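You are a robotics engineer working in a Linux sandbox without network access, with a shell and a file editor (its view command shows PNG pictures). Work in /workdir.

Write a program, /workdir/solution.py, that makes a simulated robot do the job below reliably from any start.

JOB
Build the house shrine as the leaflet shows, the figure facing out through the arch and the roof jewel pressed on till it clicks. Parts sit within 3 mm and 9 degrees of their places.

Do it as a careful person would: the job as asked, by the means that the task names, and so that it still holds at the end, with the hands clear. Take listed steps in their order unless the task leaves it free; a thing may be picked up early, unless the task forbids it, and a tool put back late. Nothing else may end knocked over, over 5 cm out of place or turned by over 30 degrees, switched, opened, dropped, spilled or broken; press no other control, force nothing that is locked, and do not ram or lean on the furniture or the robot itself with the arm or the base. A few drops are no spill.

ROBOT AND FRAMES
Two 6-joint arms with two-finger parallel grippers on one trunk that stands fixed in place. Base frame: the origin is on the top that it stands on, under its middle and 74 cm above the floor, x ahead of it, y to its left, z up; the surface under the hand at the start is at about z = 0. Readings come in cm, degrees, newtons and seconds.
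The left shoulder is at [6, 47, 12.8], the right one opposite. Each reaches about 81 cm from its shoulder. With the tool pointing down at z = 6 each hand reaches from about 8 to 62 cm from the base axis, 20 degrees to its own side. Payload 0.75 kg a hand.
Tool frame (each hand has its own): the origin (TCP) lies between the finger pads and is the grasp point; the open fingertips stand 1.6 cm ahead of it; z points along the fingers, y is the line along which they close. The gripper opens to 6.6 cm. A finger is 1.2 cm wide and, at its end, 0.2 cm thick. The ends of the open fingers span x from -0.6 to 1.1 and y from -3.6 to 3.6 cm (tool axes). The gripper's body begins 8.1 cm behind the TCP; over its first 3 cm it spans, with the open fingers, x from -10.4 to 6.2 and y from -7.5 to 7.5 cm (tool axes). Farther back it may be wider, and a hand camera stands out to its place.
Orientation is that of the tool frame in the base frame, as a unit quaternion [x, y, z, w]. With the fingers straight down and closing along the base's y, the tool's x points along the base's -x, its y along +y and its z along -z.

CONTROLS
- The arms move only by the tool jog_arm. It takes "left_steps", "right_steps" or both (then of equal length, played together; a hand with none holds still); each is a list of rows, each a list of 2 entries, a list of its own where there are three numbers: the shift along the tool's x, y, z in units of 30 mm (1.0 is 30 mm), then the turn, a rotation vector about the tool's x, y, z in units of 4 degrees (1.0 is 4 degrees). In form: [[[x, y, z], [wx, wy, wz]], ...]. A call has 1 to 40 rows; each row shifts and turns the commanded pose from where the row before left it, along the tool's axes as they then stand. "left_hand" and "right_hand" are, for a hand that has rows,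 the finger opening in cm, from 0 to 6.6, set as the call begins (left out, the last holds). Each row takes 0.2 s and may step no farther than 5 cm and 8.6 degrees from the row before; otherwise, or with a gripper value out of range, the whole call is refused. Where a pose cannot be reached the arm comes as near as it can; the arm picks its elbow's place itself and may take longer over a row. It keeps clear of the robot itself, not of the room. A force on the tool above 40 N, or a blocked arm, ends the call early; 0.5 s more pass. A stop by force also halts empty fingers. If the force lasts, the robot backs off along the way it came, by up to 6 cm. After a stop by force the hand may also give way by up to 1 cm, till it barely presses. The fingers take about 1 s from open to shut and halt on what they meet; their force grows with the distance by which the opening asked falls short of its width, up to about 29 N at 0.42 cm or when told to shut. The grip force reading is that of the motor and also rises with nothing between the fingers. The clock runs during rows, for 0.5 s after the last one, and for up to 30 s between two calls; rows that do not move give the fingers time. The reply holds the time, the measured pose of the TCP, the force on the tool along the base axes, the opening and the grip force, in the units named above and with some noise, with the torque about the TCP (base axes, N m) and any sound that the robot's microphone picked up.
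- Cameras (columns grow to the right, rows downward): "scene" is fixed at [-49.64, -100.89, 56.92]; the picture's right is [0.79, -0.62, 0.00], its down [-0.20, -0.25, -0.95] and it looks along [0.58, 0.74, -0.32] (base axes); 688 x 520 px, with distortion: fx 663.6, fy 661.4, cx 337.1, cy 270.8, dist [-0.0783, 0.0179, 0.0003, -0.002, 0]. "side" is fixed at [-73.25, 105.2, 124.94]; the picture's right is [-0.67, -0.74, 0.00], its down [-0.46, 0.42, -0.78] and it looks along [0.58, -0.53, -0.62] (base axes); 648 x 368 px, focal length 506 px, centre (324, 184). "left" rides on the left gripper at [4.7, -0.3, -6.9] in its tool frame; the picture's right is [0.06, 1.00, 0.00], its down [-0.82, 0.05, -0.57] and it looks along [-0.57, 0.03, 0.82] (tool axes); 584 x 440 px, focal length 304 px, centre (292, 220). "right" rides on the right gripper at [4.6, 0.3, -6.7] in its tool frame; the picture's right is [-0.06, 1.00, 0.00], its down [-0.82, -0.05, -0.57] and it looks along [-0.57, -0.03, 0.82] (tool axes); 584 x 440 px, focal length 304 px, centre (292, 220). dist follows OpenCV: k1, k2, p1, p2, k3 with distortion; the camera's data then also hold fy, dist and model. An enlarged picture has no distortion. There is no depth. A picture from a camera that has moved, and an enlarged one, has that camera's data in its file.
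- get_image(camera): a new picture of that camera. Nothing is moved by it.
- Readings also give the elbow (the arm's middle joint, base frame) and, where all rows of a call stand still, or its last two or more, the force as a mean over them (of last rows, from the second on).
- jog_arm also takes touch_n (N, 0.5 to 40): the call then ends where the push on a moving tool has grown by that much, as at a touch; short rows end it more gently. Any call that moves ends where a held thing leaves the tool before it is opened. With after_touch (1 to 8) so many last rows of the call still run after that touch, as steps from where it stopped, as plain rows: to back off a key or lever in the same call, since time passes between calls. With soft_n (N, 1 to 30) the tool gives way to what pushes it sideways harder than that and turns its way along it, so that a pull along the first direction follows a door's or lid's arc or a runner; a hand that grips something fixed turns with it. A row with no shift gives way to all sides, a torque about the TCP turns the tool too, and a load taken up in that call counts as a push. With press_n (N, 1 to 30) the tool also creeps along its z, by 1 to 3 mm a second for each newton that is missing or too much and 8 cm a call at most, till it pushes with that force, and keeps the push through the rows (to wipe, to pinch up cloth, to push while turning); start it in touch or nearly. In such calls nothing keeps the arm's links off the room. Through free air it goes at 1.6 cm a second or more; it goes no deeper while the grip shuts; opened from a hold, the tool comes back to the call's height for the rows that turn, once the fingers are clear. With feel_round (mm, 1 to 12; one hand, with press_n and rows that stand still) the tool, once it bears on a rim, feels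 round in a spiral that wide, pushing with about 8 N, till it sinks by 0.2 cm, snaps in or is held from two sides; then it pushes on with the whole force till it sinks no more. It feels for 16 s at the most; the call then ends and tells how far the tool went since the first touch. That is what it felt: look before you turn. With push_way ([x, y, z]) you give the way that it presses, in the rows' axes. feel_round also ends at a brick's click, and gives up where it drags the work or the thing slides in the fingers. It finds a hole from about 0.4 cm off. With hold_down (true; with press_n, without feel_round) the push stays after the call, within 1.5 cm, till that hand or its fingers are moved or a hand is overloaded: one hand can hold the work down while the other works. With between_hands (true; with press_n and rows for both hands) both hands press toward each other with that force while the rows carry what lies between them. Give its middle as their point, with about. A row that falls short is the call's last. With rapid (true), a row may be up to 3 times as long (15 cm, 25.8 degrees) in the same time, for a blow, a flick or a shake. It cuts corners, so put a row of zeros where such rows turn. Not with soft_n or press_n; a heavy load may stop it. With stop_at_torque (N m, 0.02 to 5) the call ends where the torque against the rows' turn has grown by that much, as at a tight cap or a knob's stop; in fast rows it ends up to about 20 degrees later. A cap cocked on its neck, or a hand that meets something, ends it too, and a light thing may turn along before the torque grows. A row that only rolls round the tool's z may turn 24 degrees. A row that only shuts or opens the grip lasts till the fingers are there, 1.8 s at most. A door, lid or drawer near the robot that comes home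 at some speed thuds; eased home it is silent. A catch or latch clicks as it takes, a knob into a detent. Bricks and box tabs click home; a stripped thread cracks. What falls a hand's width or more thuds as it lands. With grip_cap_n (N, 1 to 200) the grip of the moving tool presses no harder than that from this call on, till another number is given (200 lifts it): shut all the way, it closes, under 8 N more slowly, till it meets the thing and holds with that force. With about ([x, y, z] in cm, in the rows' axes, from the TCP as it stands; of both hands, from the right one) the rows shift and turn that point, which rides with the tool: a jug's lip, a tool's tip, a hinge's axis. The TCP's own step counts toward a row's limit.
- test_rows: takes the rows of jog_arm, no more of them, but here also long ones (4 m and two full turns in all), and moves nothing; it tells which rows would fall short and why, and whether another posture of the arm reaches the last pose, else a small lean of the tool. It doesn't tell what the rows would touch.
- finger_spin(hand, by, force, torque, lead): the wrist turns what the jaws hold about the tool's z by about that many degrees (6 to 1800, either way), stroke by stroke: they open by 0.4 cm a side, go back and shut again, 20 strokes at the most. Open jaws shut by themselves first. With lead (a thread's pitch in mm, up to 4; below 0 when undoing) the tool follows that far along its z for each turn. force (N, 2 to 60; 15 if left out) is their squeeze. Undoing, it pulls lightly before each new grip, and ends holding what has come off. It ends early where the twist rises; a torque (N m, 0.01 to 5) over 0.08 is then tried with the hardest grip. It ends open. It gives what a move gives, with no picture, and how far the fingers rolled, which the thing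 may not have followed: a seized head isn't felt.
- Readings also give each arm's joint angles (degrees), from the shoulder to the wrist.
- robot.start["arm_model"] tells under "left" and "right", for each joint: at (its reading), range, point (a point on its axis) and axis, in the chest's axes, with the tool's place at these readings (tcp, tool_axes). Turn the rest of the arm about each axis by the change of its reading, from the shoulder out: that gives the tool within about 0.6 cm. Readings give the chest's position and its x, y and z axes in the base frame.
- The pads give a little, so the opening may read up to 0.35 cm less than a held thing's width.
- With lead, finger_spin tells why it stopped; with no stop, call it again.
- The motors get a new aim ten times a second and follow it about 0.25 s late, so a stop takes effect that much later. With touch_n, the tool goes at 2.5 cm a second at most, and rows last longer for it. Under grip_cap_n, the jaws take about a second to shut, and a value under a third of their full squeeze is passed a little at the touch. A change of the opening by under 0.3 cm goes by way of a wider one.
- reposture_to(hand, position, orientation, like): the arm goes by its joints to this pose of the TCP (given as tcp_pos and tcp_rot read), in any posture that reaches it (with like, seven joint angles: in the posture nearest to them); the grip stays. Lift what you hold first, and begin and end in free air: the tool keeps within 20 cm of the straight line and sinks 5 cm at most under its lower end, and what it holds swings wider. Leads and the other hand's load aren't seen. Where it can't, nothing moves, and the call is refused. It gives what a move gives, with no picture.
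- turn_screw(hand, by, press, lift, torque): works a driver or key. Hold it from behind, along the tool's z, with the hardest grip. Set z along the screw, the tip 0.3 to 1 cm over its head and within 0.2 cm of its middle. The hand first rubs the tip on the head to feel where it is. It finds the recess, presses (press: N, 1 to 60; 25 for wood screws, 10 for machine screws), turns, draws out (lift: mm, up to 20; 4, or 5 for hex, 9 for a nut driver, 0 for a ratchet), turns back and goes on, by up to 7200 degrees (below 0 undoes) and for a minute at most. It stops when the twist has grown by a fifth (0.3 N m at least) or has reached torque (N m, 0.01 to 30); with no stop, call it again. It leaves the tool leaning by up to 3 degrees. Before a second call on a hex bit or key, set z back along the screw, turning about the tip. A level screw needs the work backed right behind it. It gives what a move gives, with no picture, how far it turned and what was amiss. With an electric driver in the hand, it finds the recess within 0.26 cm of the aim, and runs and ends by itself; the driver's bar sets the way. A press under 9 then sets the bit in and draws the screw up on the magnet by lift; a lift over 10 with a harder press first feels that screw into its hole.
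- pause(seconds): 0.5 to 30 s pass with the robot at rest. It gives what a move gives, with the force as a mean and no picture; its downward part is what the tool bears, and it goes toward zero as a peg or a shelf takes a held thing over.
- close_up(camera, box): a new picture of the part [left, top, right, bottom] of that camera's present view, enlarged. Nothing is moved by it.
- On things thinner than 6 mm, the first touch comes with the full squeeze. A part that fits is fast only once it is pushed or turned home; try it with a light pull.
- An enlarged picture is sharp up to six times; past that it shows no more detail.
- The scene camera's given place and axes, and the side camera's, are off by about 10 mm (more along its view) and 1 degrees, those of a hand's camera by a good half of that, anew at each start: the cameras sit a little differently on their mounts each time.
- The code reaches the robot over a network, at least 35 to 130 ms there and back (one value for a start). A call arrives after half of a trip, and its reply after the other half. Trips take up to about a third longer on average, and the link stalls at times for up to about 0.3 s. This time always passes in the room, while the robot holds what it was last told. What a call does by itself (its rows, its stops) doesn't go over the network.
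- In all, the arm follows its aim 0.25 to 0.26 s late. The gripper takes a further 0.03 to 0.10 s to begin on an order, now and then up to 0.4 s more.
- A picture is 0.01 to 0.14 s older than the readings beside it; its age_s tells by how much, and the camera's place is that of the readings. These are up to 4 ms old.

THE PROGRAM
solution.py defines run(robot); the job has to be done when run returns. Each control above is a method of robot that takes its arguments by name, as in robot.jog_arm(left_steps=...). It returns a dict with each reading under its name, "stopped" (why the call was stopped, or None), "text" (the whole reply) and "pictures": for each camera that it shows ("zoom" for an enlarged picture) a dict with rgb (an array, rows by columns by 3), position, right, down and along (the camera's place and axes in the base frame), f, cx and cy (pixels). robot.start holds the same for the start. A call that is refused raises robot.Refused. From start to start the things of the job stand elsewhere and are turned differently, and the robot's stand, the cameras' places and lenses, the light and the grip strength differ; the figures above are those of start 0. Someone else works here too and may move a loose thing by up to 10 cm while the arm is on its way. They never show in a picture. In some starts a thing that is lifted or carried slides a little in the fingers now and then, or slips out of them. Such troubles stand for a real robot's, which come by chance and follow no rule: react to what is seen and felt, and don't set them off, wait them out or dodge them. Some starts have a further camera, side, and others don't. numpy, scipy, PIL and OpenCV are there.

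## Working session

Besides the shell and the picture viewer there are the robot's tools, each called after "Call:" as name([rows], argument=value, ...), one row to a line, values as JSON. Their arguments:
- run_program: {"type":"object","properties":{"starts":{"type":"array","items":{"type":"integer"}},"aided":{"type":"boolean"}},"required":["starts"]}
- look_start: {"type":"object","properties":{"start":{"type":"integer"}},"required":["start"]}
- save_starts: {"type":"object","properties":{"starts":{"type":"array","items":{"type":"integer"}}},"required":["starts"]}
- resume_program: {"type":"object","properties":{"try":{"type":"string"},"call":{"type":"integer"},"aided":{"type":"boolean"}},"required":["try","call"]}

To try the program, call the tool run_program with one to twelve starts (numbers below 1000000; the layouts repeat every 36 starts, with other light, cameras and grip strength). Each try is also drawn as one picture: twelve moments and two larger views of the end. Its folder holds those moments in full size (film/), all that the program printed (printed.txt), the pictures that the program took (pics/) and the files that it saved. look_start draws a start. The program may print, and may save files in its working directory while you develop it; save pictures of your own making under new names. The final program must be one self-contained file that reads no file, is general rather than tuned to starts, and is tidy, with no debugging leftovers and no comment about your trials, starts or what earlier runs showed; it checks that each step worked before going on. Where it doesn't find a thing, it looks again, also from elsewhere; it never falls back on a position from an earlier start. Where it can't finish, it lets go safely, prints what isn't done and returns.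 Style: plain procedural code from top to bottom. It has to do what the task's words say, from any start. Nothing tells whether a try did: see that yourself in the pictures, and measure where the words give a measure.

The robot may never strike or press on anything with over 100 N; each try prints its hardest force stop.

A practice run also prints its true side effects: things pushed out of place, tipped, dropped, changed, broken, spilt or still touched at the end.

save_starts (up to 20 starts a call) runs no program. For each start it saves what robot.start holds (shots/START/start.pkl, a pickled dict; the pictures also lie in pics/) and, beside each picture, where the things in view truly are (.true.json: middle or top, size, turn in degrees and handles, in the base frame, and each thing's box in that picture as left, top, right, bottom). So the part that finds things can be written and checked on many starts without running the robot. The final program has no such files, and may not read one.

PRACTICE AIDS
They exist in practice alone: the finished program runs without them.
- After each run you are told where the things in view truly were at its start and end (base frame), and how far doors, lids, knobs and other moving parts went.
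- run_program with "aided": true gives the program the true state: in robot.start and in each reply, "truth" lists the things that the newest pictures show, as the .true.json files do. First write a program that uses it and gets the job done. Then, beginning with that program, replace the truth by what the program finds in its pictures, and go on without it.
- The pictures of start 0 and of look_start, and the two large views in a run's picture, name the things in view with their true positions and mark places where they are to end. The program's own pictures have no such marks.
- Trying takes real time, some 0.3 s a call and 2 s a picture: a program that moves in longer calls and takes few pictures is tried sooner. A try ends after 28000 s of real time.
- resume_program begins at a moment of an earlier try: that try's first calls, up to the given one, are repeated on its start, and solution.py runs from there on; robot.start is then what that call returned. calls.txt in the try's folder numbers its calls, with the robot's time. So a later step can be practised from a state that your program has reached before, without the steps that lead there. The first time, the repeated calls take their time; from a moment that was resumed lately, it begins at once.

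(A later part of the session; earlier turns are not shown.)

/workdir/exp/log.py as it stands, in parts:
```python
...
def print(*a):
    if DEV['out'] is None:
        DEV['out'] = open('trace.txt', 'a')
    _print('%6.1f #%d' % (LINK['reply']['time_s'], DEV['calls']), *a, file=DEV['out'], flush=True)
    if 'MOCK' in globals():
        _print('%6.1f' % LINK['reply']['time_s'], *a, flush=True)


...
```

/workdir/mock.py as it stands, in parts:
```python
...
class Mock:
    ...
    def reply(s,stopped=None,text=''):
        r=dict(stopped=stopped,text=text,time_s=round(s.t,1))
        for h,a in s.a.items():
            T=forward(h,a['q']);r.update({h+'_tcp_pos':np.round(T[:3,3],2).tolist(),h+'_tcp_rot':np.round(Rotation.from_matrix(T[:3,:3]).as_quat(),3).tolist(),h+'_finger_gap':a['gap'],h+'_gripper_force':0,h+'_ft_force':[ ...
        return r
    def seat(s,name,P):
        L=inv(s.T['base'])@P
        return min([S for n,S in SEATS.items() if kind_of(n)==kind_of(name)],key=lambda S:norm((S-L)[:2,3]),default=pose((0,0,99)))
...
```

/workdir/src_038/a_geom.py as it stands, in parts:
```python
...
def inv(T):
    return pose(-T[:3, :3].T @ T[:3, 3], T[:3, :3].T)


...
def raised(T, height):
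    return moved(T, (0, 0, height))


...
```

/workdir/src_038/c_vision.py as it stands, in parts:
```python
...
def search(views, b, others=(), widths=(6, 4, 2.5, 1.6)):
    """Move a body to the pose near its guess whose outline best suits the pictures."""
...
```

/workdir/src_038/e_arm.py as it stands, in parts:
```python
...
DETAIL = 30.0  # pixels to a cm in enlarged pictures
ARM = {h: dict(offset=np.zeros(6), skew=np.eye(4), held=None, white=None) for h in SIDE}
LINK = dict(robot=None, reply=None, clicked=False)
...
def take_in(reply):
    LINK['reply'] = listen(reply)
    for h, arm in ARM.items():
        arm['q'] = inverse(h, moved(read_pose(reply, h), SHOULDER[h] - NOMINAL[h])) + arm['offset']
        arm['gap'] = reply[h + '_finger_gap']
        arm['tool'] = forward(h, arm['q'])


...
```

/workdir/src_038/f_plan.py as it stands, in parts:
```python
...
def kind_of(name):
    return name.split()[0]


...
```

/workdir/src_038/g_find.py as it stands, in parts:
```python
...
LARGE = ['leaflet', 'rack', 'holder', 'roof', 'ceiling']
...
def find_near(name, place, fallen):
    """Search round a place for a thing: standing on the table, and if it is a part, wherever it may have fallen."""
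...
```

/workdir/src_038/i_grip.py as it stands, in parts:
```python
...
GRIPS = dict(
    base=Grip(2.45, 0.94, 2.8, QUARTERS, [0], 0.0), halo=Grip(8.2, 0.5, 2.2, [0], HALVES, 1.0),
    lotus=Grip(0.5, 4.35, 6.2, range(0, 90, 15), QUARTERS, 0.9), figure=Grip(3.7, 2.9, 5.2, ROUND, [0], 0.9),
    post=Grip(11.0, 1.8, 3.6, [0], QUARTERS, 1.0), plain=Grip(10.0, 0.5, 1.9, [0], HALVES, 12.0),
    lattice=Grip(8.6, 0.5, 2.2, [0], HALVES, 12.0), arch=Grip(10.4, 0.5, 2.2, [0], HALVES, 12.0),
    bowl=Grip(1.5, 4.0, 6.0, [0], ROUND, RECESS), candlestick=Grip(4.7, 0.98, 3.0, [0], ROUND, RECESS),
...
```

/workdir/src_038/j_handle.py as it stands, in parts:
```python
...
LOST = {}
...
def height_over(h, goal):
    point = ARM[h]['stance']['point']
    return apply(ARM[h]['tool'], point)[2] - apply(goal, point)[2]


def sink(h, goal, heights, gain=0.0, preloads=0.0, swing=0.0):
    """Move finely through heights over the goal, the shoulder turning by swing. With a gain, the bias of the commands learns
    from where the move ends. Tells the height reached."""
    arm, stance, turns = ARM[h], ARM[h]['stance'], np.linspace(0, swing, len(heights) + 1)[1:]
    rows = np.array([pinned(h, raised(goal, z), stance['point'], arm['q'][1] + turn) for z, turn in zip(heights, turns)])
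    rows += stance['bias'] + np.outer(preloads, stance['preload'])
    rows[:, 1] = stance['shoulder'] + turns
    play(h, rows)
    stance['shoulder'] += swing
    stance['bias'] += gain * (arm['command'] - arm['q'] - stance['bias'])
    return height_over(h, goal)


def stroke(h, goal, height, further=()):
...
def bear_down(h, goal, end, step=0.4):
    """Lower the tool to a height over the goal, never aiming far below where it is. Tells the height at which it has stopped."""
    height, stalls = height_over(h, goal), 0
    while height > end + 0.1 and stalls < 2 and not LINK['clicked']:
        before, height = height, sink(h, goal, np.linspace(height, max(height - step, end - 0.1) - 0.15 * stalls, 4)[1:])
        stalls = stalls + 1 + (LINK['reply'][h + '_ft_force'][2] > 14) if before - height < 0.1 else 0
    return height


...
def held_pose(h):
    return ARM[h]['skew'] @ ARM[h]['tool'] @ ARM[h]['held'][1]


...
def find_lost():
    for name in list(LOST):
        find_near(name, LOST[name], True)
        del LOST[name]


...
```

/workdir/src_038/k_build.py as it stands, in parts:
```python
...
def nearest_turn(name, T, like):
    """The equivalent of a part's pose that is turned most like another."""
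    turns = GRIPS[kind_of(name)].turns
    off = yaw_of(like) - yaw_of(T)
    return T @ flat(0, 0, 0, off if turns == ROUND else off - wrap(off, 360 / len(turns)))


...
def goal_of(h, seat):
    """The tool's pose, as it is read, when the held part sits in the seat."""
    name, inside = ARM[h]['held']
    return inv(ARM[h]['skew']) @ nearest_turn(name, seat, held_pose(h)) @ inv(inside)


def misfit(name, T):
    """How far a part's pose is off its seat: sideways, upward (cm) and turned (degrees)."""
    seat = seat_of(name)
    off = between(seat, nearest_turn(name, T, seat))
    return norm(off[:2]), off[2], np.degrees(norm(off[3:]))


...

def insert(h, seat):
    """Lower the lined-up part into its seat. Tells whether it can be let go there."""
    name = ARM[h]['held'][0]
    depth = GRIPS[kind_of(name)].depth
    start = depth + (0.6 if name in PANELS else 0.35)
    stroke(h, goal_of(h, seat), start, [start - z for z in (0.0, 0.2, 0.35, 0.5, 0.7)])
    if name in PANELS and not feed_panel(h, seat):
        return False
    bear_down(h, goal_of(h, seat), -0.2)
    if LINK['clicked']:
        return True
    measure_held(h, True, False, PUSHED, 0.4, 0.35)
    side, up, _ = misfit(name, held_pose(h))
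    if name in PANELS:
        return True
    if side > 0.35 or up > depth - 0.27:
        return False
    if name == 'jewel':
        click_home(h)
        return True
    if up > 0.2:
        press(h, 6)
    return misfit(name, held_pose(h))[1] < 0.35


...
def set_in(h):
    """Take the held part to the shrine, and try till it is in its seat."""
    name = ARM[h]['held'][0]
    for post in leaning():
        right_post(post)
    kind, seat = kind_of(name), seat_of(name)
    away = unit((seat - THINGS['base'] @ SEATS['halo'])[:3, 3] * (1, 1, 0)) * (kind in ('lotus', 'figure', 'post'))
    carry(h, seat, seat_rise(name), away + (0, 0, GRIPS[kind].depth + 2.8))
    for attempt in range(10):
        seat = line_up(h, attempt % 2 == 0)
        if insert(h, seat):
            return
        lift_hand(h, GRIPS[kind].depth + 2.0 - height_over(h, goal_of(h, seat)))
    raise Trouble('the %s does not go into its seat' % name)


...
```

```bash
cd /workdir; python - <<'EOF'
import re
def sub(path, old, new):
    s = open(path).read()
    assert s.count(old) == 1, (path, old, s.count(old))
    open(path, 'w').write(s.replace(old, new))

sub('src/k_build.py', '''    """The tool's pose, as it is read, when the held part sits in the seat."""
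    name, inside = ARM[h]['held']
    return inv(ARM[h]['skew']) @ nearest_turn(name, seat, held_pose(h)) @ inv(inside)
''', '''    """The tool's pose, as it is read, when the held part sits in the seat; the way up from it is truest at the part's present height."""
    name, inside = ARM[h]['held']
    up = np.clip((held_pose(h) - seat)[2, 3], 0, GRIPS[kind_of(name)].depth)
    return raised(inv(ARM[h]['skew']) @ raised(nearest_turn(name, seat, held_pose(h)), up) @ inv(inside), -up)
''')
sub('src/k_build.py', '''def insert(h, seat):
    """Lower the lined-up part into its seat. Tells whether it can be let go there."""''',
'''def insert(h, seat, fall):
    """Lower the lined-up part into its seat. Tells whether it can be let go there, to sink by no more than the given fall."""''')
sub('src/k_build.py', "    return misfit(name, held_pose(h))[1] < 0.35\n", "    return misfit(name, held_pose(h))[1] < fall\n")
sub('src/k_build.py', "        if insert(h, seat):", "        if insert(h, seat, 0.35 + 0.1 * attempt):")
sub('src/j_handle.py', "        find_near(name, LOST[name], True)", "        find_near(name, LOST[name], name not in LARGE)")
EOF
grep -n "def raised" -A6 src/a_geom.py; ls runs | tail -20; grep -n "ft_force" plan.py mock.py plan2.py
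```

```text
57:def raised(T, height):
58-    return moved(T, (0, 0, height))
59-
60-
61-def between(A, B):
62-    """The step that nudges A onto B."""
63-    return np.r_[B[:3, 3] - A[:3, 3], to_vec(B[:3, :3] @ A[:3, :3].T)]
035_start3036
035_start3041
035_start3053
036_start0
037_start4041
037_start4048
037_start4050
037_start4053
037_start4054
037_start4056
037_start4057
037_start4060
038_start5041
038_start5043
038_start5046
038_start5049
038_start5052
038_start5055
038_start5057
038_start5061
mock.py:24:            T=forward(h,a['q']);r.update({h+'_tcp_pos':np.round(T[:3,3],2).tolist(),h+'_tcp_rot':np.round(Rotation.from_matrix(T[:3,:3]).as_quat(),3).tolist(),h+'_finger_gap':a['gap'],h+'_gripper_force':0,h+'_ft_force':[0,0,0]})
```

```bash
cd /workdir; cat plan.py | head -80; sed -n 1,60p runs/038_start5046/trace.txt | cut -c1-170 | tail -5; grep -n "!!" -B12 runs/038_start5046/trace.txt | head -40 | cut -c1-170
```

```text
"""planning-only rehearsal: python plan.py LAYOUT..."""
import sys,time,traceback
import dev
from layouts import *
G=dev.__dict__
OUT=[]
rng=np.random.default_rng(0)
def note(*a): OUT.append(' '.join(str(x) for x in a))
def play_(h,commands,rest=2,**o):
    arm=ARM[h]
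    for q in commands:
        tr,ft=body_room(forward(h,q))
        if slack(h,q)<-4 and q[2]>20: note('LIMIT',h,np.round(q))
        if ft<-.5: W['foot']=min(W.get('foot',0),round(float(ft),1))
        arm.update(q=np.array(q),command=np.array(q),tool=forward(h,q))
    if h+'_hand' in o: arm['gap']=o[h+'_hand'] or GRIPS[kind_of(W['name'])].width-.1
    W['t']+=.2*(len(commands)+rest)+.6
    return True
G['permitted']=lambda h,legs:True;G['play']=play_;G['BAND'][:]=0;G['DRAG'][:]=0
G['sight']=lambda h,name:True
G['skewed_look']=lambda h,points,give:dict(partner=ARM[other(h)]['q'].copy(),hand=[])
def gauge_(name,views,guess,doubt,held,least,yaws=(0,)):
    if held: return guess
    return nudge(guess,rng.normal(size=6)*(.04,.04,.03,.008,.008,.008))
G['gauge']=gauge_
G['look']=lambda h,p=None:dict(T=camera(h)['T'])
def examine_(name,T):
    if not watch(bounds(name,T,1.),far=(30,45),rise=(50,75),skip=[name]+list(STORED.get(name,{}))): note('NOWATCH',name)
    return [],nudge(T,rng.normal(size=6)*(.3,.3,0,0,0,.02))
G['examine']=examine_
def press_(h,f): LINK['clicked']=ARM[h]['held'][0]=='jewel'
G['press']=press_
def feed_(h,seat): glide(h,goal_of(h,seat),.7);return True
G['feed_panel']=feed_
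if os.environ.get('FAST'):
    def observe_(h,name,T,stay,move,give=1.): return []
    G['observe']=observe_
def wrap_(name,f):
    inner=G[name];G[name]=lambda *a,**k:f(inner,*a,**k)
def face_(inner,h,*a,**k):
    r=inner(h,*a,**k)
    if not r: note('noface',W.get('name'),h)
    return r
wrap_('face',face_)
def go_(inner,h,*a,**k):
    r=inner(h,*a,**k)
    if not r: note('nogo',W.get('name'),h,len(a))
    return r
wrap_('go',go_)
def grasp_(inner,name,target,rise):
    W['name']=name;c=choose_grip(name,target,rise,THINGS)[0]
    if c>4: note('cost',name,round(c,1))
    h=inner(name,target,rise);ft=body_room(ARM[h]['tool'])[1]
    if ft<.5: note('foot',name,round(ft,1))
    return h
wrap_('grasp',grasp_)
def aside_(inner,name,site):
    r=inner(name,site);note('aside' if r else 'NOASIDE',name);return r
wrap_('shift_aside',aside_)
def site_(inner,*a):
    r=inner(*a);note('site',np.round(r[0][:2,3]),round(wrap(yaw_of(r[0])-yaw_of(THINGS['base']))));return r
wrap_('building_site',site_)
G['print']=lambda *a:note('PRINT',*a)
for arg in sys.argv[1:]:
    s=int(arg);layout(s%36);rng=np.random.default_rng(s);W=dict(t=0);OUT.clear();LINK['clicked']=False;LOST.clear();t0=time.process_time()
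    for h in SIDE: ARM[h].update(offset=rng.normal(size=6)*(.8,.3,.4,2.5,1.5,2),skew=np.eye(4))
    if s>=36:
        for n in SMALL+['base','roof','ceiling','rack','holder']: put(n,nudge(THINGS[n],rng.normal(size=6)*(.25,.25,0,0,0,.01)))
    try:
        prepare_site()
        for name in SEATS: seat_part(name)
    except Exception as e: note('FAILED',repr(e),*([] if isinstance(e,Trouble) else [traceback.format_exc()]))
    print(s,'t %d cpu %d'%(W['t'],time.process_time()-t0),W.get('foot',''),'|','; '.join(OUT),flush=True)
 353.2 #201   grasped lotus left gap 4.22 32.7 tilt 0
 362.3 #206   poise 2 [-0.01 -0.03  2.3  -2.85  4.54 -0.3 ] q [ 65. -11. 141.  -0.  55. -85.]
 363.9 #207     sink 1.00: 0.99 [ 0.02 -0.07 -1.59  1.83  0.08] fz -0.8
 365.5 #208     sink 0.59: 0.60 [-0.05 -0.02 -0.75  1.32  0.06] fz -0.4
 367.1 #209     sink 0.20: 0.29 [-0.01 -0.02 -0.46  0.32 -0.21] fz -0.5
27- 260.5 #148   sight 13 lotus left True share 0.87 suits 0.70 [-0.05  0.01 -0.01 -0.01 -0.02 -0.4 ]
28- 262.0 #149   poise 1 [ 0.03  0.08  2.81 -0.8   3.02 -0.29] q [ 77.  30.  81.  -0.  72. -59.]
29- 263.7 #150     sink 1.70: 1.91 [ 0.1   0.07 -0.57  1.96 -0.37] fz 1.8
30- 265.3 #151     sink 0.60: 0.52 [-0.06 -0.02 -0.45  0.83 -0.07] fz 0.5
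31- 266.9 #152     sink -0.08: -0.23 [-0.01  0.08  0.03 -0.22  0.2 ] fz -0.3
32- 268.9 #153   grasped lotus left gap 4.25 32.6 tilt 0
33- 277.9 #158   poise 2 [ 0.06 -0.    2.33 -2.68  4.46 -0.03] q [ 66. -11. 141.  -0.  55. -99.]
34- 279.6 #159     sink 1.00: 0.98 [-0.01 -0.   -1.41  1.96 -0.12] fz 0.3
35- 281.2 #160     sink 0.58: 0.56 [ 0.02  0.03 -0.8   1.06 -0.14] fz -0.6
36- 282.8 #161     sink 0.16: 0.25 [ 0.02  0.07 -0.2   0.16 -0.04] fz -1.0
37- 284.4 #162     sink -0.15: 0.14 [-0.03  0.04  0.45 -0.85  0.08] fz 18.7
38- 286.2 #163     sink -0.26: 0.02 [ 0.04  0.13  1.27 -2.05  0.18] fz 25.1
39: 286.2 #164    !! stopped in row 5 (left hand): the force on the tool passed its limit at 42 N (the readings []
--
585-1855.8 #1132     sink 1.70: 1.67 [-0.21 -0.06 -2.3  -1.97  0.13] fz 0.4
586-1857.5 #1133     sink 0.60: 0.62 [-0.07 -0.09 -0.82 -0.65  0.01] fz 0.9
587-1859.1 #1134     sink 0.02: 0.04 [ 0.01 -0.03 -0.02  0.11 -0.22] fz 0.6
588-1860.9 #1135   grasped jewel right gap 2.09 32.9 tilt 18
589-1875.3 #1143   gauge 129 jewel ++ OK 0.68 [0.53 0.84] moved [ 0.13  0.08  0.23  0.17  0.01 -0.03] off [ 0.28  0.07  4.    0.29 -0.39 -0.  ] sd [0.72 0.84 0.59]
590-1879.7 #1146   poise 3 [-0.08  0.03  2.75  0.65  0.9  -0.05] q [ 62.  13.  68.   9.  82. 149.]
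591-1881.5 #1147     sink 1.90: 2.20 [-0.16  0.01  0.49  0.75 -0.05] fz 1.1
592-1883.4 #1148     sink 1.90: 1.91 [0.03 0.02 0.03 0.45 0.08] fz 2.7
593-1885.2 #1149     sink 1.90: 2.11 [ 0.02 -0.    0.21  0.45  0.16] fz 2.2
594-1888.2 #1154   gauge 130 jewel +++ OK 0.65 [0.48 0.59 0.91] moved [ 0.02  0.    0.06 -0.1  -0.18  0.01] off [ 0.07 -0.03  2.04  0.02  0.2   0.  ] sd [0.47 0.52 0.5 ]
595-1891.2 #1155     sink 1.60: 1.48 [-0.06 -0.04  0.17  0.17 -0.05] fz 1.4
596-1894.0 #1156     sink 0.55: 0.49 [ 0.01 -0.05 -0.01 -0.14 -0.12] fz 1.7
597:1894.0 #1157    !!  ['heard: snap']
```

```bash
cd /workdir; for r in runs/038_* runs/034_* ; do echo $r; sed -n '/===== jewel/,$p' $r/trace.txt | grep "sink\|snap\|press\|>>" | awk '{ if ($3=="sink") printf "%s%s(%s) ", $4,$5,$NF; else printf "[%s] ", $3 $4 $5}'; echo; done | cut -c1-330
```

```text
runs/038_start5041
1.70:1.68(0.9) 0.60:0.57(0.1) -0.03:0.02(2.8) 1.90:1.91(2.5) 1.90:1.91(1.3) 1.90:1.90(2.6) 1.60:1.58(1.7) 0.55:0.41(1.7) [!!['heard:snap']] 0.01:-0.06(7.1) [>>insertTrue] [>>confirmTrue] 
runs/038_start5043
1.70:1.71(0.4) 0.60:0.55(0.6) -0.05:0.02(0.1) 1.90:2.00(0.7) 1.90:1.94(1.2) 1.90:1.88(1.7) 1.60:1.38(1.6) 0.55:0.60(2.3) 0.20:0.13(0.9) [!!['heard:snap']] -0.27:-0.04(6.9) [>>insertTrue] [>>confirmTrue] 
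runs/038_start5046
1.70:1.67(0.4) 0.60:0.62(0.9) 0.02:0.04(0.6) 1.90:2.20(1.1) 1.90:1.91(2.7) 1.90:2.11(2.2) 1.60:1.48(1.4) 0.55:0.49(1.7) [!!['heard:snap']] 0.09:-0.02(6.6) [>>insertTrue] [>>confirmTrue] 
runs/038_start5049

runs/038_start5052
1.70:1.72(1.1) 0.60:0.65(1.9) 0.05:0.02(1.7) 1.90:1.82(1.5) 1.90:1.95(1.8) 1.90:2.02(0.8) 1.60:1.58(2.4) 0.55:0.46(1.9) 0.06:0.08(1.9) [!!['heard:snap']] -0.30:0.01(9.8) [>>insertTrue] [>>confirmTrue] 
runs/038_start5055
1.70:1.67(1.0) 0.60:0.60(0.4) 0.00:0.18(1.0) -0.10:-0.02(1.2) 1.90:1.86(0.5) 1.90:1.87(2.3) 1.90:1.74(1.7) 1.60:1.48(2.1) 0.55:0.77(2.5) 0.37:0.68(1.6) 0.13:0.40(1.5) -0.00:0.20(1.0) -0.20:0.07(3.6) [!!['heard:snap']] -0.30:0.01(6.7) [>>insertTrue] [>>confirmTrue] 
runs/038_start5057
1.70:1.71(0.2) 0.60:0.54(1.0) -0.06:0.03(1.4) 1.90:1.71(0.9) 1.90:2.19(2.1) 1.90:1.96(1.5) 1.60:1.63(1.7) 0.55:0.28(1.9) [!!['heard:snap']] -0.12:-0.05(3.2) [>>insertTrue] [>>confirmTrue] 
runs/038_start5061
1.70:1.70(1.7) 0.60:0.58(1.3) -0.02:0.02(1.7) 1.90:1.89(2.3) 1.90:1.85(2.5) 1.90:1.91(1.9) 1.60:1.49(1.6) 0.55:0.30(2.0) [!!['heard:snap']] -0.10:0.02(7.7) [>>insertTrue] [>>confirmTrue] 
runs/034_start2027
1.70:1.78(0.0) 0.60:0.55(0.6) -0.05:-0.15(-0.1) 1.90:1.90(1.7) 1.90:2.04(0.8) 1.90:2.03(2.5) 1.60:1.36(0.7) 0.55:0.57(0.9) [!!['heard:snap']] 0.17:0.04(2.7) [>>insertTrue] [>>confirmTrue] 
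runs/034_start2031
1.70:1.35(0.5) 0.60:0.88(1.6) 0.28:0.36(-0.3) -0.10:0.14(1.7) -0.10:0.10(0.7) -0.25:-0.19(0.2) 1.90:1.79(0.1) 1.90:2.29(2.4) 1.90:2.11(2.8) 1.60:1.45(2.3) 0.55:0.70(6.3) 0.30:0.69(8.9) 0.14:0.07(1.1) [!!['heard:snap']] -0.30:-0.17(8.2) [>>insertTrue] [>>confirmTrue] 
runs/034_start2035
1.70:1.77(1.3) 0.60:0.59(1.3) -0.01:-0.05(1.3) 1.90:1.80(2.6) 1.90:2.13(2.6) 1.90:2.04(1.8) 1.60:1.72(1.6) 0.55:0.43(2.4) [!!['heard:snap']] 0.03:0.03(1.7) [>>insertTrue] [>>confirmTrue] 
runs/034_start2036

runs/034_start2039
1.70:1.79(1.1) 0.60:0.61(1.5) 0.01:0.04(0.7) 1.90:1.89(2.7) 1.90:1.72(1.7) 1.90:2.00(2.0) 1.60:1.90(2.3) 0.55:0.39(1.8) [!!['heard:snap']] -0.01:0.00(8.7) [>>insertTrue] [>>confirmTrue] 
runs/034_start2042
1.70:1.64(1.5) 0.60:0.47(0.1) -0.10:0.12(1.2) -0.10:0.07(0.5) 1.90:2.06(1.8) 1.90:2.13(2.0) 1.90:1.94(0.5) 1.60:1.65(2.2) 0.55:0.37(2.1) -0.03:0.08(2.1) [!!['heard:snap']] -0.30:-0.07(11.5) [>>insertTrue] [>>confirmTrue] 
runs/034_start2046
1.70:1.82(1.4) 0.60:0.60(0.4) -0.00:-0.05(1.3) 1.90:2.12(2.1) 1.90:1.88(2.4) 1.90:1.90(1.9) 1.60:1.85(2.4) 0.55:0.47(1.8) [!!['heard:snap']] 0.07:-0.01(8.3) [>>insertTrue] [>>confirmTrue] 
runs/034_start2049
1.70:2.03(1.1) 0.60:0.39(1.8) -0.10:0.22(0.8) -0.10:0.13(1.9) -0.25:-0.12(0.7) 1.90:1.51(1.9) 1.90:2.26(1.3) 1.90:2.10(2.4) 1.60:1.91(1.9) 0.55:0.53(1.2) 0.13:0.09(3.9) [!!['heard:snap']] -0.30:0.03(7.0) [>>insertTrue] [>>confirmTrue] 
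```

```bash
cd /workdir; python - <<'EOF'
def sub(path, old, new):
    s = open(path).read()
    assert s.count(old) == 1, (path, old, s.count(old))
    open(path, 'w').write(s.replace(old, new))
sub('src/e_arm.py', "skew=np.eye(4), held=None, white=None)", "skew=np.eye(4), held=None, white=None, borne=0.0)")
sub('src/e_arm.py', "        arm['gap'] = reply[h + '_finger_gap']\n", "        arm['gap'], arm['borne'] = reply[h + '_finger_gap'], reply[h + '_ft_force'][2]\n")
sub('src/j_handle.py', '''    stance['bias'] += gain * (arm['command'] - arm['q'] - stance['bias'])
''', '''    stance['bias'] += gain * (arm['command'] - arm['q'] - stance['bias'])
    if gain and not swing:
        stance['idle'] = arm['borne']
''')
sub('src/j_handle.py', '''With a gain, the bias of the commands learns
    from where the move ends. Tells the height reached."""''', '''With a gain, the move ends in free air and
    teaches the bias of the commands and of the force. Tells the height reached."""''')
sub('src/j_handle.py', '''    """Lower the tool to a height over the goal, never aiming far below where it is. Tells the height at which it has stopped."""
    height, stalls = height_over(h, goal), 0
    while height > end + 0.1 and stalls < 2 and not LINK['clicked']:
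        before, height = height, sink(h, goal, np.linspace(height, max(height - step, end - 0.1) - 0.15 * stalls, 4)[1:])
        stalls = stalls + 1 + (LINK['reply'][h + '_ft_force'][2] > 14) if before - height < 0.1 else 0
''', '''    """Lower the tool to a height over the goal, never aiming far below where it is, unless it stalls or bears on something.
    Tells the height at which it has stopped."""
    arm, height, stalls = ARM[h], height_over(h, goal), 0
    while height > end + 0.1 and 1.5 * stalls + max(arm['borne'] - arm['stance']['idle'], 0) < 7.5 and not LINK['clicked']:
        before, height = height, sink(h, goal, np.linspace(height, max(height - step, end - 0.1) - 0.15 * stalls, 4)[1:])
        stalls = stalls + 1 if before - height < 0.1 else 0
''')
EOF
cat > t.py <<'EOF'
import re,glob,numpy as np
# replay the stop rule on logged sinks: how often would the force alone stop a sink that went on well?
rows=[]
for p in sorted(glob.glob('runs/03[48]_*/trace.txt')):
    L=open(p).read().split('\n');idle=None;prev=None;name=''
    for l in L:
        if '=====' in l: name=l.split('=====')[1].strip()
        m=re.search(r'sink (\S+): (\S+) .*fz (\S+)',l)
        if 'poise' in l: prev=None;seq=[]
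        if not m: continue
        aim,h,fz=map(float,m.groups())
        rows.append((p[5:18],name,aim,h,fz,prev));prev=(aim,h,fz)
from collections import Counter
c=Counter()
for (r,name,aim,h,fz,prev),nx in zip(rows,rows[1:]):
    if fz>8 and h>.45 and nx[5] is not None and nx[2]<h and nx[3]<h-.15:
        print(r,name,prev,(aim,h,fz),nx[2:5])
EOF
python t.py
```

```text
034_start2031 jewel (0.55, 0.7, 6.3) (0.3, 0.69, 8.9) (0.14, 0.07, 1.1)
034_start2035 bowl (0.25, 0.49, 9.1) (0.09, 0.46, 9.7) (-0.09, -0.01, 7.1)
034_start2042 bowl (1.3, 0.83, 1.0) (0.25, 0.55, 11.2) (0.15, 0.05, 5.0)
034_start2049 bowl (1.3, 1.41, 0.9) (0.25, 0.52, 8.6) (0.12, 0.17, 1.8)
038_start5041 lotus (0.55, 0.92, 9.3) (0.52, 0.91, 13.2) (0.36, 0.64, 12.5)
038_start5046 candlestick 1 (1.3, 1.42, 1.7) (0.25, 0.55, 10.5) (0.15, 0.22, 1.5)
038_start5049 post 2 (1.7, 2.11, 1.5) (0.65, 1.02, 8.8) (0.62, 0.53, 2.0)
```

```bash
cd /workdir; sed -i "s/1.5 \* stalls + max(arm\['borne'\] - arm\['stance'\]\['idle'\], 0) < 7.5/2 * stalls + max(arm['borne'] - arm['stance']['idle'], 0) < 10/" src/j_handle.py; grep -n "idle" src/*.py; ./build.sh exp/log.py; OMP_NUM_THREADS=1 FAST=1 python plan.py 40 58 2>&1 | cut -c1-250; cat src/f_plan.py
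```

```text
src/j_handle.py:56:        stance['idle'] = arm['borne']
src/j_handle.py:71:    while height > end + 0.1 and 2 * stalls + max(arm['borne'] - arm['stance']['idle'], 0) < 10 and not LINK['clicked']:
2534 solution.py
40 t 1121 cpu 20  | site [30. -1.] 12; aside figure; aside lid; cost lattice 1 4.5
58 t 1006 cpu 17  | site [30. -9.] 24


# ---------------------------------------------------------------- keeping clear of things

THINGS = {}
ROOM = dict(floor=15.0, wall=52.0)
DICE = np.random.default_rng(1)
FINGER_BALLS = [(x, y, z, r) for xs, y, z, r in (
    ((-0.1, 0.65), 0.13, 1.47, 0.13), ((-0.25, 0.27, 0.75), 0.33, 0.7, 0.26), ((-0.45, 0.75), 0.58, -0.3, 0.42), ((-0.7, 0.8), 0.85, -1.5, 0.6),
    ((-1, 1), 1.25, -3, 0.85), ((-1.5, 1.4), 1.5, -4.7, 1.15), ((-1.3, 1.3), 2.0, -6.8, 1.5)) for x in xs]
BODY_BALLS = [(0, y, -10, 2.3) for y in (-5.6, -2.8, 0, 2.8, 5.6)] + [
    (4.9, 0, -7.8, 1.8), (3.5, 0, -10.5, 2.5), (-4, 0, -12, 2.8), (-7.8, 0, -12.5, 3.4), (0, 0, -13.5, 3.8), (0, 0, -17, 3.4), (0, 0, -20.5, 3.6)]
FIXED_BALLS = np.array([(-max(z - 10, 0) * 0.4, 0, z, 5.5 if z < 13 else 3.5) for z in range(3, 70, 5)]
                       + [(*SHOULDER[h][:2], z, r) for h in SIDE for z, r in ((-4, 12), (5, 7.5))])
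BULK = np.array([(0, 0, 0, 1.5)] + BODY_BALLS)


def kind_of(name):
    return name.split()[0]


def block_corners(kind):
    return np.array([(i * a, j * b, z) for a, b, z0, z1, _ in BLOCKS[kind] for i, j in CORNERS for z in (z0, z1)])


def frame_points(kind):
    """Points along the edges of a kind's rough solids."""
    points = []
    for a, b, z0, z1, r in BLOCKS[kind]:
        grid = np.stack(np.meshgrid(*[np.linspace(-1, 1, 2 + int(n / 0.7)) for n in (a, b, (z1 - z0) / 2)]), -1).reshape(-1, 3)
        grid = grid[np.sum(np.abs(grid) == 1, axis=1) > 1]
        across = unit(grid[:, :2]) if r else grid[:, :2]
        points.append(np.c_[across * (a, b), z0 + (grid[:, 2] + 1) * (z1 - z0) / 2])
    return np.concatenate(points)


FRAMES = {kind: frame_points(kind) for kind in BLOCKS}


def hand_balls(gap, held=None):
    """Balls (x, y, z, radius) round the gripper and what it holds, in the tool frame."""
    balls = np.array([(x, s * (gap / 2 + y), z, r) for x, y, z, r in FINGER_BALLS for s in (-1, 1)] + BODY_BALLS)
    if held:
        points = apply(held[1], FRAMES[kind_of(held[0])])
        balls = np.r_[balls, np.c_[points, np.zeros(len(points))]]
    return balls


def arm_balls(h, q, hand):
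    """The balls of the hand and of the links, in the base frame."""
    T, _, points = chain(h, q)
    share = np.linspace(0, 1, 7)[:, None]
    upper, fore = points[1] + share * (points[2] - points[1]), points[2] + share[1:-1] * (points[3] - points[2])
    return np.c_[apply(T, hand[:, :3]), hand[:, 3]], np.r_[np.c_[upper, np.full(7, 4.8)], np.c_[fore, (4.2, 4, 3.4, 3.2, 3.2)]]


def obstacles(h, skip=(), things=None, partner=True):
    """What an arm has to avoid: rounded boxes, and balls."""
    frames, sizes = [pose((0, 0, 50))], [(0, 0, 0, 0)]
    for name, T in (THINGS if things is None else things).items():
        if name not in skip:
            for a, b, z0, z1, r in BLOCKS[kind_of(name)]:
                frames.append(inv(T @ pose((0, 0, (z0 + z1) / 2))))
                sizes.append((a, b, (z1 - z0) / 2, r))
    balls = [FIXED_BALLS]
    if partner:
        mate = ARM[other(h)]
        balls += arm_balls(other(h), mate['q'], hand_balls(mate['gap'], mate['held']))
    return dict(frames=np.array(frames), sizes=np.array(sizes), balls=np.concatenate(balls))


def box_distance(points, space):
    """The distance of each point from the nearest rounded box."""
    local = np.abs(points @ space['frames'][:, :3, :3].transpose(0, 2, 1) + space['frames'][:, None, :3, 3])
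    sizes = space['sizes'][:, None]
    side = local[..., :2] - sizes[..., :2] + sizes[..., 3:]
    side = np.linalg.norm(np.maximum(side, 0), axis=2) + np.minimum(side.max(2), 0) - sizes[..., 3]
    up = local[..., 2] - sizes[..., 2]
    return (np.hypot(np.maximum(side, 0), np.maximum(up, 0)) + np.minimum(np.maximum(side, up), 0)).min(0)


def ball_distance(a, b):
    return (cdist(a[:, :3], b[:, :3]) - a[:, 3:] - b[:, 3]).min()


def body_room(tools):
    """How far the gripper at tool poses stays from the trunk, and from the zones round the arms' feet that the robot keeps out of."""
    x, y, z = np.moveaxis(tools[..., :3, :3] @ BULK[:, :3].T + tools[..., :3, 3:], -2, 0)
    trunk = np.hypot(0.93 * (x + 0.4 * np.maximum(z - 10, 0)), y) - np.interp(z, (10, 18), (5.5, 3.5))
    foot = np.sqrt((x - 6) ** 2 + (np.abs(y) - 47) ** 2 + z ** 2) - 13.7
    return (trunk - BULK[:, 3]).min(-1), (foot - BULK[:, 3]).min(-1)


def clearance(h, q, hand, space):
    """The room left round an arm, and the room to the arms' feet and to what may stand on the table unseen (cm)."""
    front, links = arm_balls(h, q, hand)
    balls = np.r_[front, links[7:]]
    height = balls[:, 2] - balls[:, 3]
    room = min(np.min(box_distance(balls[:, :3], space) - balls[:, 3]), ball_distance(balls, space['balls']),
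               ball_distance(front, links[:9]), np.min(ROOM['wall'] - balls[:, 0] - balls[:, 3]), height[balls[:, 3] > 1].min())
    unseen = np.maximum(ROOM['floor'], np.minimum(np.abs(balls[:, 1]) - 48, 15))
    return np.array([room, min(np.min(height - unseen), body_room(forward(h, q))[1] + 1)])


def home(h):
    return inverse(h, pose((22, 33 * SIDE[h], 28), aim(-35 * SIDE[h])))


def route(h, goal, margin):
    """Legs of joint angles that take an arm to the goal with room to spare, or None."""
    arm, space = ARM[h], obstacles(h)
    space['balls'][len(FIXED_BALLS):, 3] += max(2 * margin - 4, 0)
    hand, nodes = hand_balls(arm['gap'], arm['held']), [arm['q'], goal]
    ends = [clearance(h, q, hand, space) - 0.2 for q in nodes]

    def roomy(q):
        need = np.min([room + np.abs(q - end).max() * np.array([0.08, 0.2]) for room, end in zip(ends, nodes)], axis=0)
        return np.all(clearance(h, q, hand, space) > np.minimum(need, margin))

    def free(i, j):
        count = 2 + int(np.sum(np.abs(nodes[i] - nodes[j]) * (1, 1, 0.8, 0.5, 0.5, 0.2)) / 2.2)
        return all(roomy(q) for q in DICE.permutation(np.linspace(nodes[i], nodes[j], count + 1)[1:-1]))

    known = {}
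    for extra in (0, 40, 120, 240, 400):
        for n in range(extra):
            if n % 5 == 4:
                q = home(h) + DICE.normal(0, 15, 6)
            elif n % 3:
                share = np.clip(DICE.uniform(-0.3, 1.3), 0, 1)
                q = nodes[0] + share * (goal - nodes[0]) + DICE.normal((0, -8, -3, 0, 0, 0), (12, 12, 14, 15, 18, 15)) * (0.7 + extra / 200)
            else:
                q = inverse(h, moved(forward(h, nodes[n % 2]), DICE.normal((0, 0, 1), 0.55) * DICE.uniform(2, 14)))
            q = np.clip(q, LOWEST + arm['offset'], HIGHEST + arm['offset'])
            if roomy(q):
                nodes.append(q)
        scaled = np.array(nodes) * (1, 1, 0.8, 0.6, 0.6, 0.5)
        cost = cdist(scaled, scaled) + 12
        for (i, j), fine in known.items():
            cost[i, j] = cost[j, i] = cost[i, j] if fine else 0
        for _ in range(150):
            total, before = dijkstra(cost, indices=0, return_predecessors=True)
            if np.isinf(total[1]):
                break
            way = [1]
            while way[0]:
                way.insert(0, before[way[0]])
            for i, j in zip(way, way[1:]):
                if (i, j) not in known:
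                    known[i, j] = known[j, i] = free(i, j)
                if not known[i, j]:
                    cost[i, j] = cost[j, i] = 0
                    break
            else:
                return [[nodes[i]] for i in way[1:]]
    return None


def go(h, goal, rest=2, margins=(2.0, 3.5, 1.2)):
    """Take an arm round all obstacles to the goal. Tells whether it has got there."""
    for margin in margins:
        legs = route(h, goal, margin)
        if legs and permitted(h, legs) and follow(h, legs, rest, 0.8 if ARM[h]['held'] else 1.0):
            return True
    return False


def park(h):
    if np.abs(home(h) - ARM[h]['q']).max() > 5:
        go(h, home(h), 0)


def hidden_share(eye, points, space, more_balls):
    """How many of the points a box or a ball hides from the eye."""
    frames, sizes = space['frames'], space['sizes']
    half = sizes[:, None, :3] - sizes[:, None, 3:] * (0.15, 0.15, 0)
    start = points @ frames[:, :3, :3].transpose(0, 2, 1) + frames[:, None, :3, 3]
    way = (eye - points) @ frames[:, :3, :3].transpose(0, 2, 1) + 1e-9
    near, far = (-np.sign(way) * half - start) / way, (np.sign(way) * half - start) / way
    hidden = ((near.max(2) < far.min(2)) & (near.max(2) > 0.01) & (near.max(2) < 1)).any(0)
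    balls, way = np.r_[space['balls'], more_balls], eye - points
    arms = balls[:, None, :3] - points
    t = np.clip(np.sum(arms * way, axis=2) / np.sum(way * way, axis=1), 0, 1)
    return np.mean(hidden | (np.linalg.norm(arms - t[..., None] * way, axis=2) < balls[:, 3:]).any(0))


def vantages(h, points, far=(24, 38), rise=(25, 65), skip=(), unlike=(), spare=None):
    """Joint angles from which the hand's camera sees the points, the best first; unlike holds eyes to differ from."""
    arm, space, sight = ARM[h], obstacles(h), obstacles(h, skip)
    hand, centre, found = hand_balls(arm['gap'], arm['held']), np.mean(points, axis=0), []
    if spare is not None:
        space['balls'] = np.r_[space['balls'], spare]
    for _ in range(2500):
        back = turn_z(DICE.uniform(-np.pi, np.pi)) @ turn_y(-np.radians(DICE.uniform(*rise)))
        R = back @ turn_y(-np.pi / 2) @ turn_z(DICE.uniform(-np.pi, np.pi)) @ turn_z(np.pi / 2) @ turn_y(DICE.uniform(0, 0.4)) @ turn_z(-np.pi / 2)
        eye = centre + back[:, 0] * DICE.uniform(*far)
        T = pose(eye, R) @ inv(arm['mount'])
        q = inverse(h, T)
        if slack(h, q) < 2 or abs(q[3]) > 100 or q[0] > 110 or clearance(h, q, hand, space).min() < 2.5:
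            continue
        uv = project(camera(h, q), points)
        outside = np.mean(np.any((uv < 10) | (uv > arm['lens']['size'] - 10), axis=1))
        hidden = hidden_share(eye, points, sight, np.c_[apply(T, hand[:28, :3]), hand[:28, 3] * 1.3])
        if hidden + outside > 0.7:
            continue
        alike = max([0] + [(unit(eye - centre) @ unit(e - centre)) ** 2 for e in unlike])
        found.append((5 * (hidden + outside) + 3 * alike + np.abs(q - arm['q']).max() / 100, len(found), q))
        if len(found) == 120:
            break
    return [q for cost, _, q in sorted(found)]


def face(h, points, **wishes):
    """Move a hand to where its camera sees the points, if it can."""
    return any(go(h, q, 3, [2.0]) for q in vantages(h, points, **wishes)[:5])
```

```bash
cd /workdir; rm -rf src_039; cp -r src src_039
```

```text
(no output)
```

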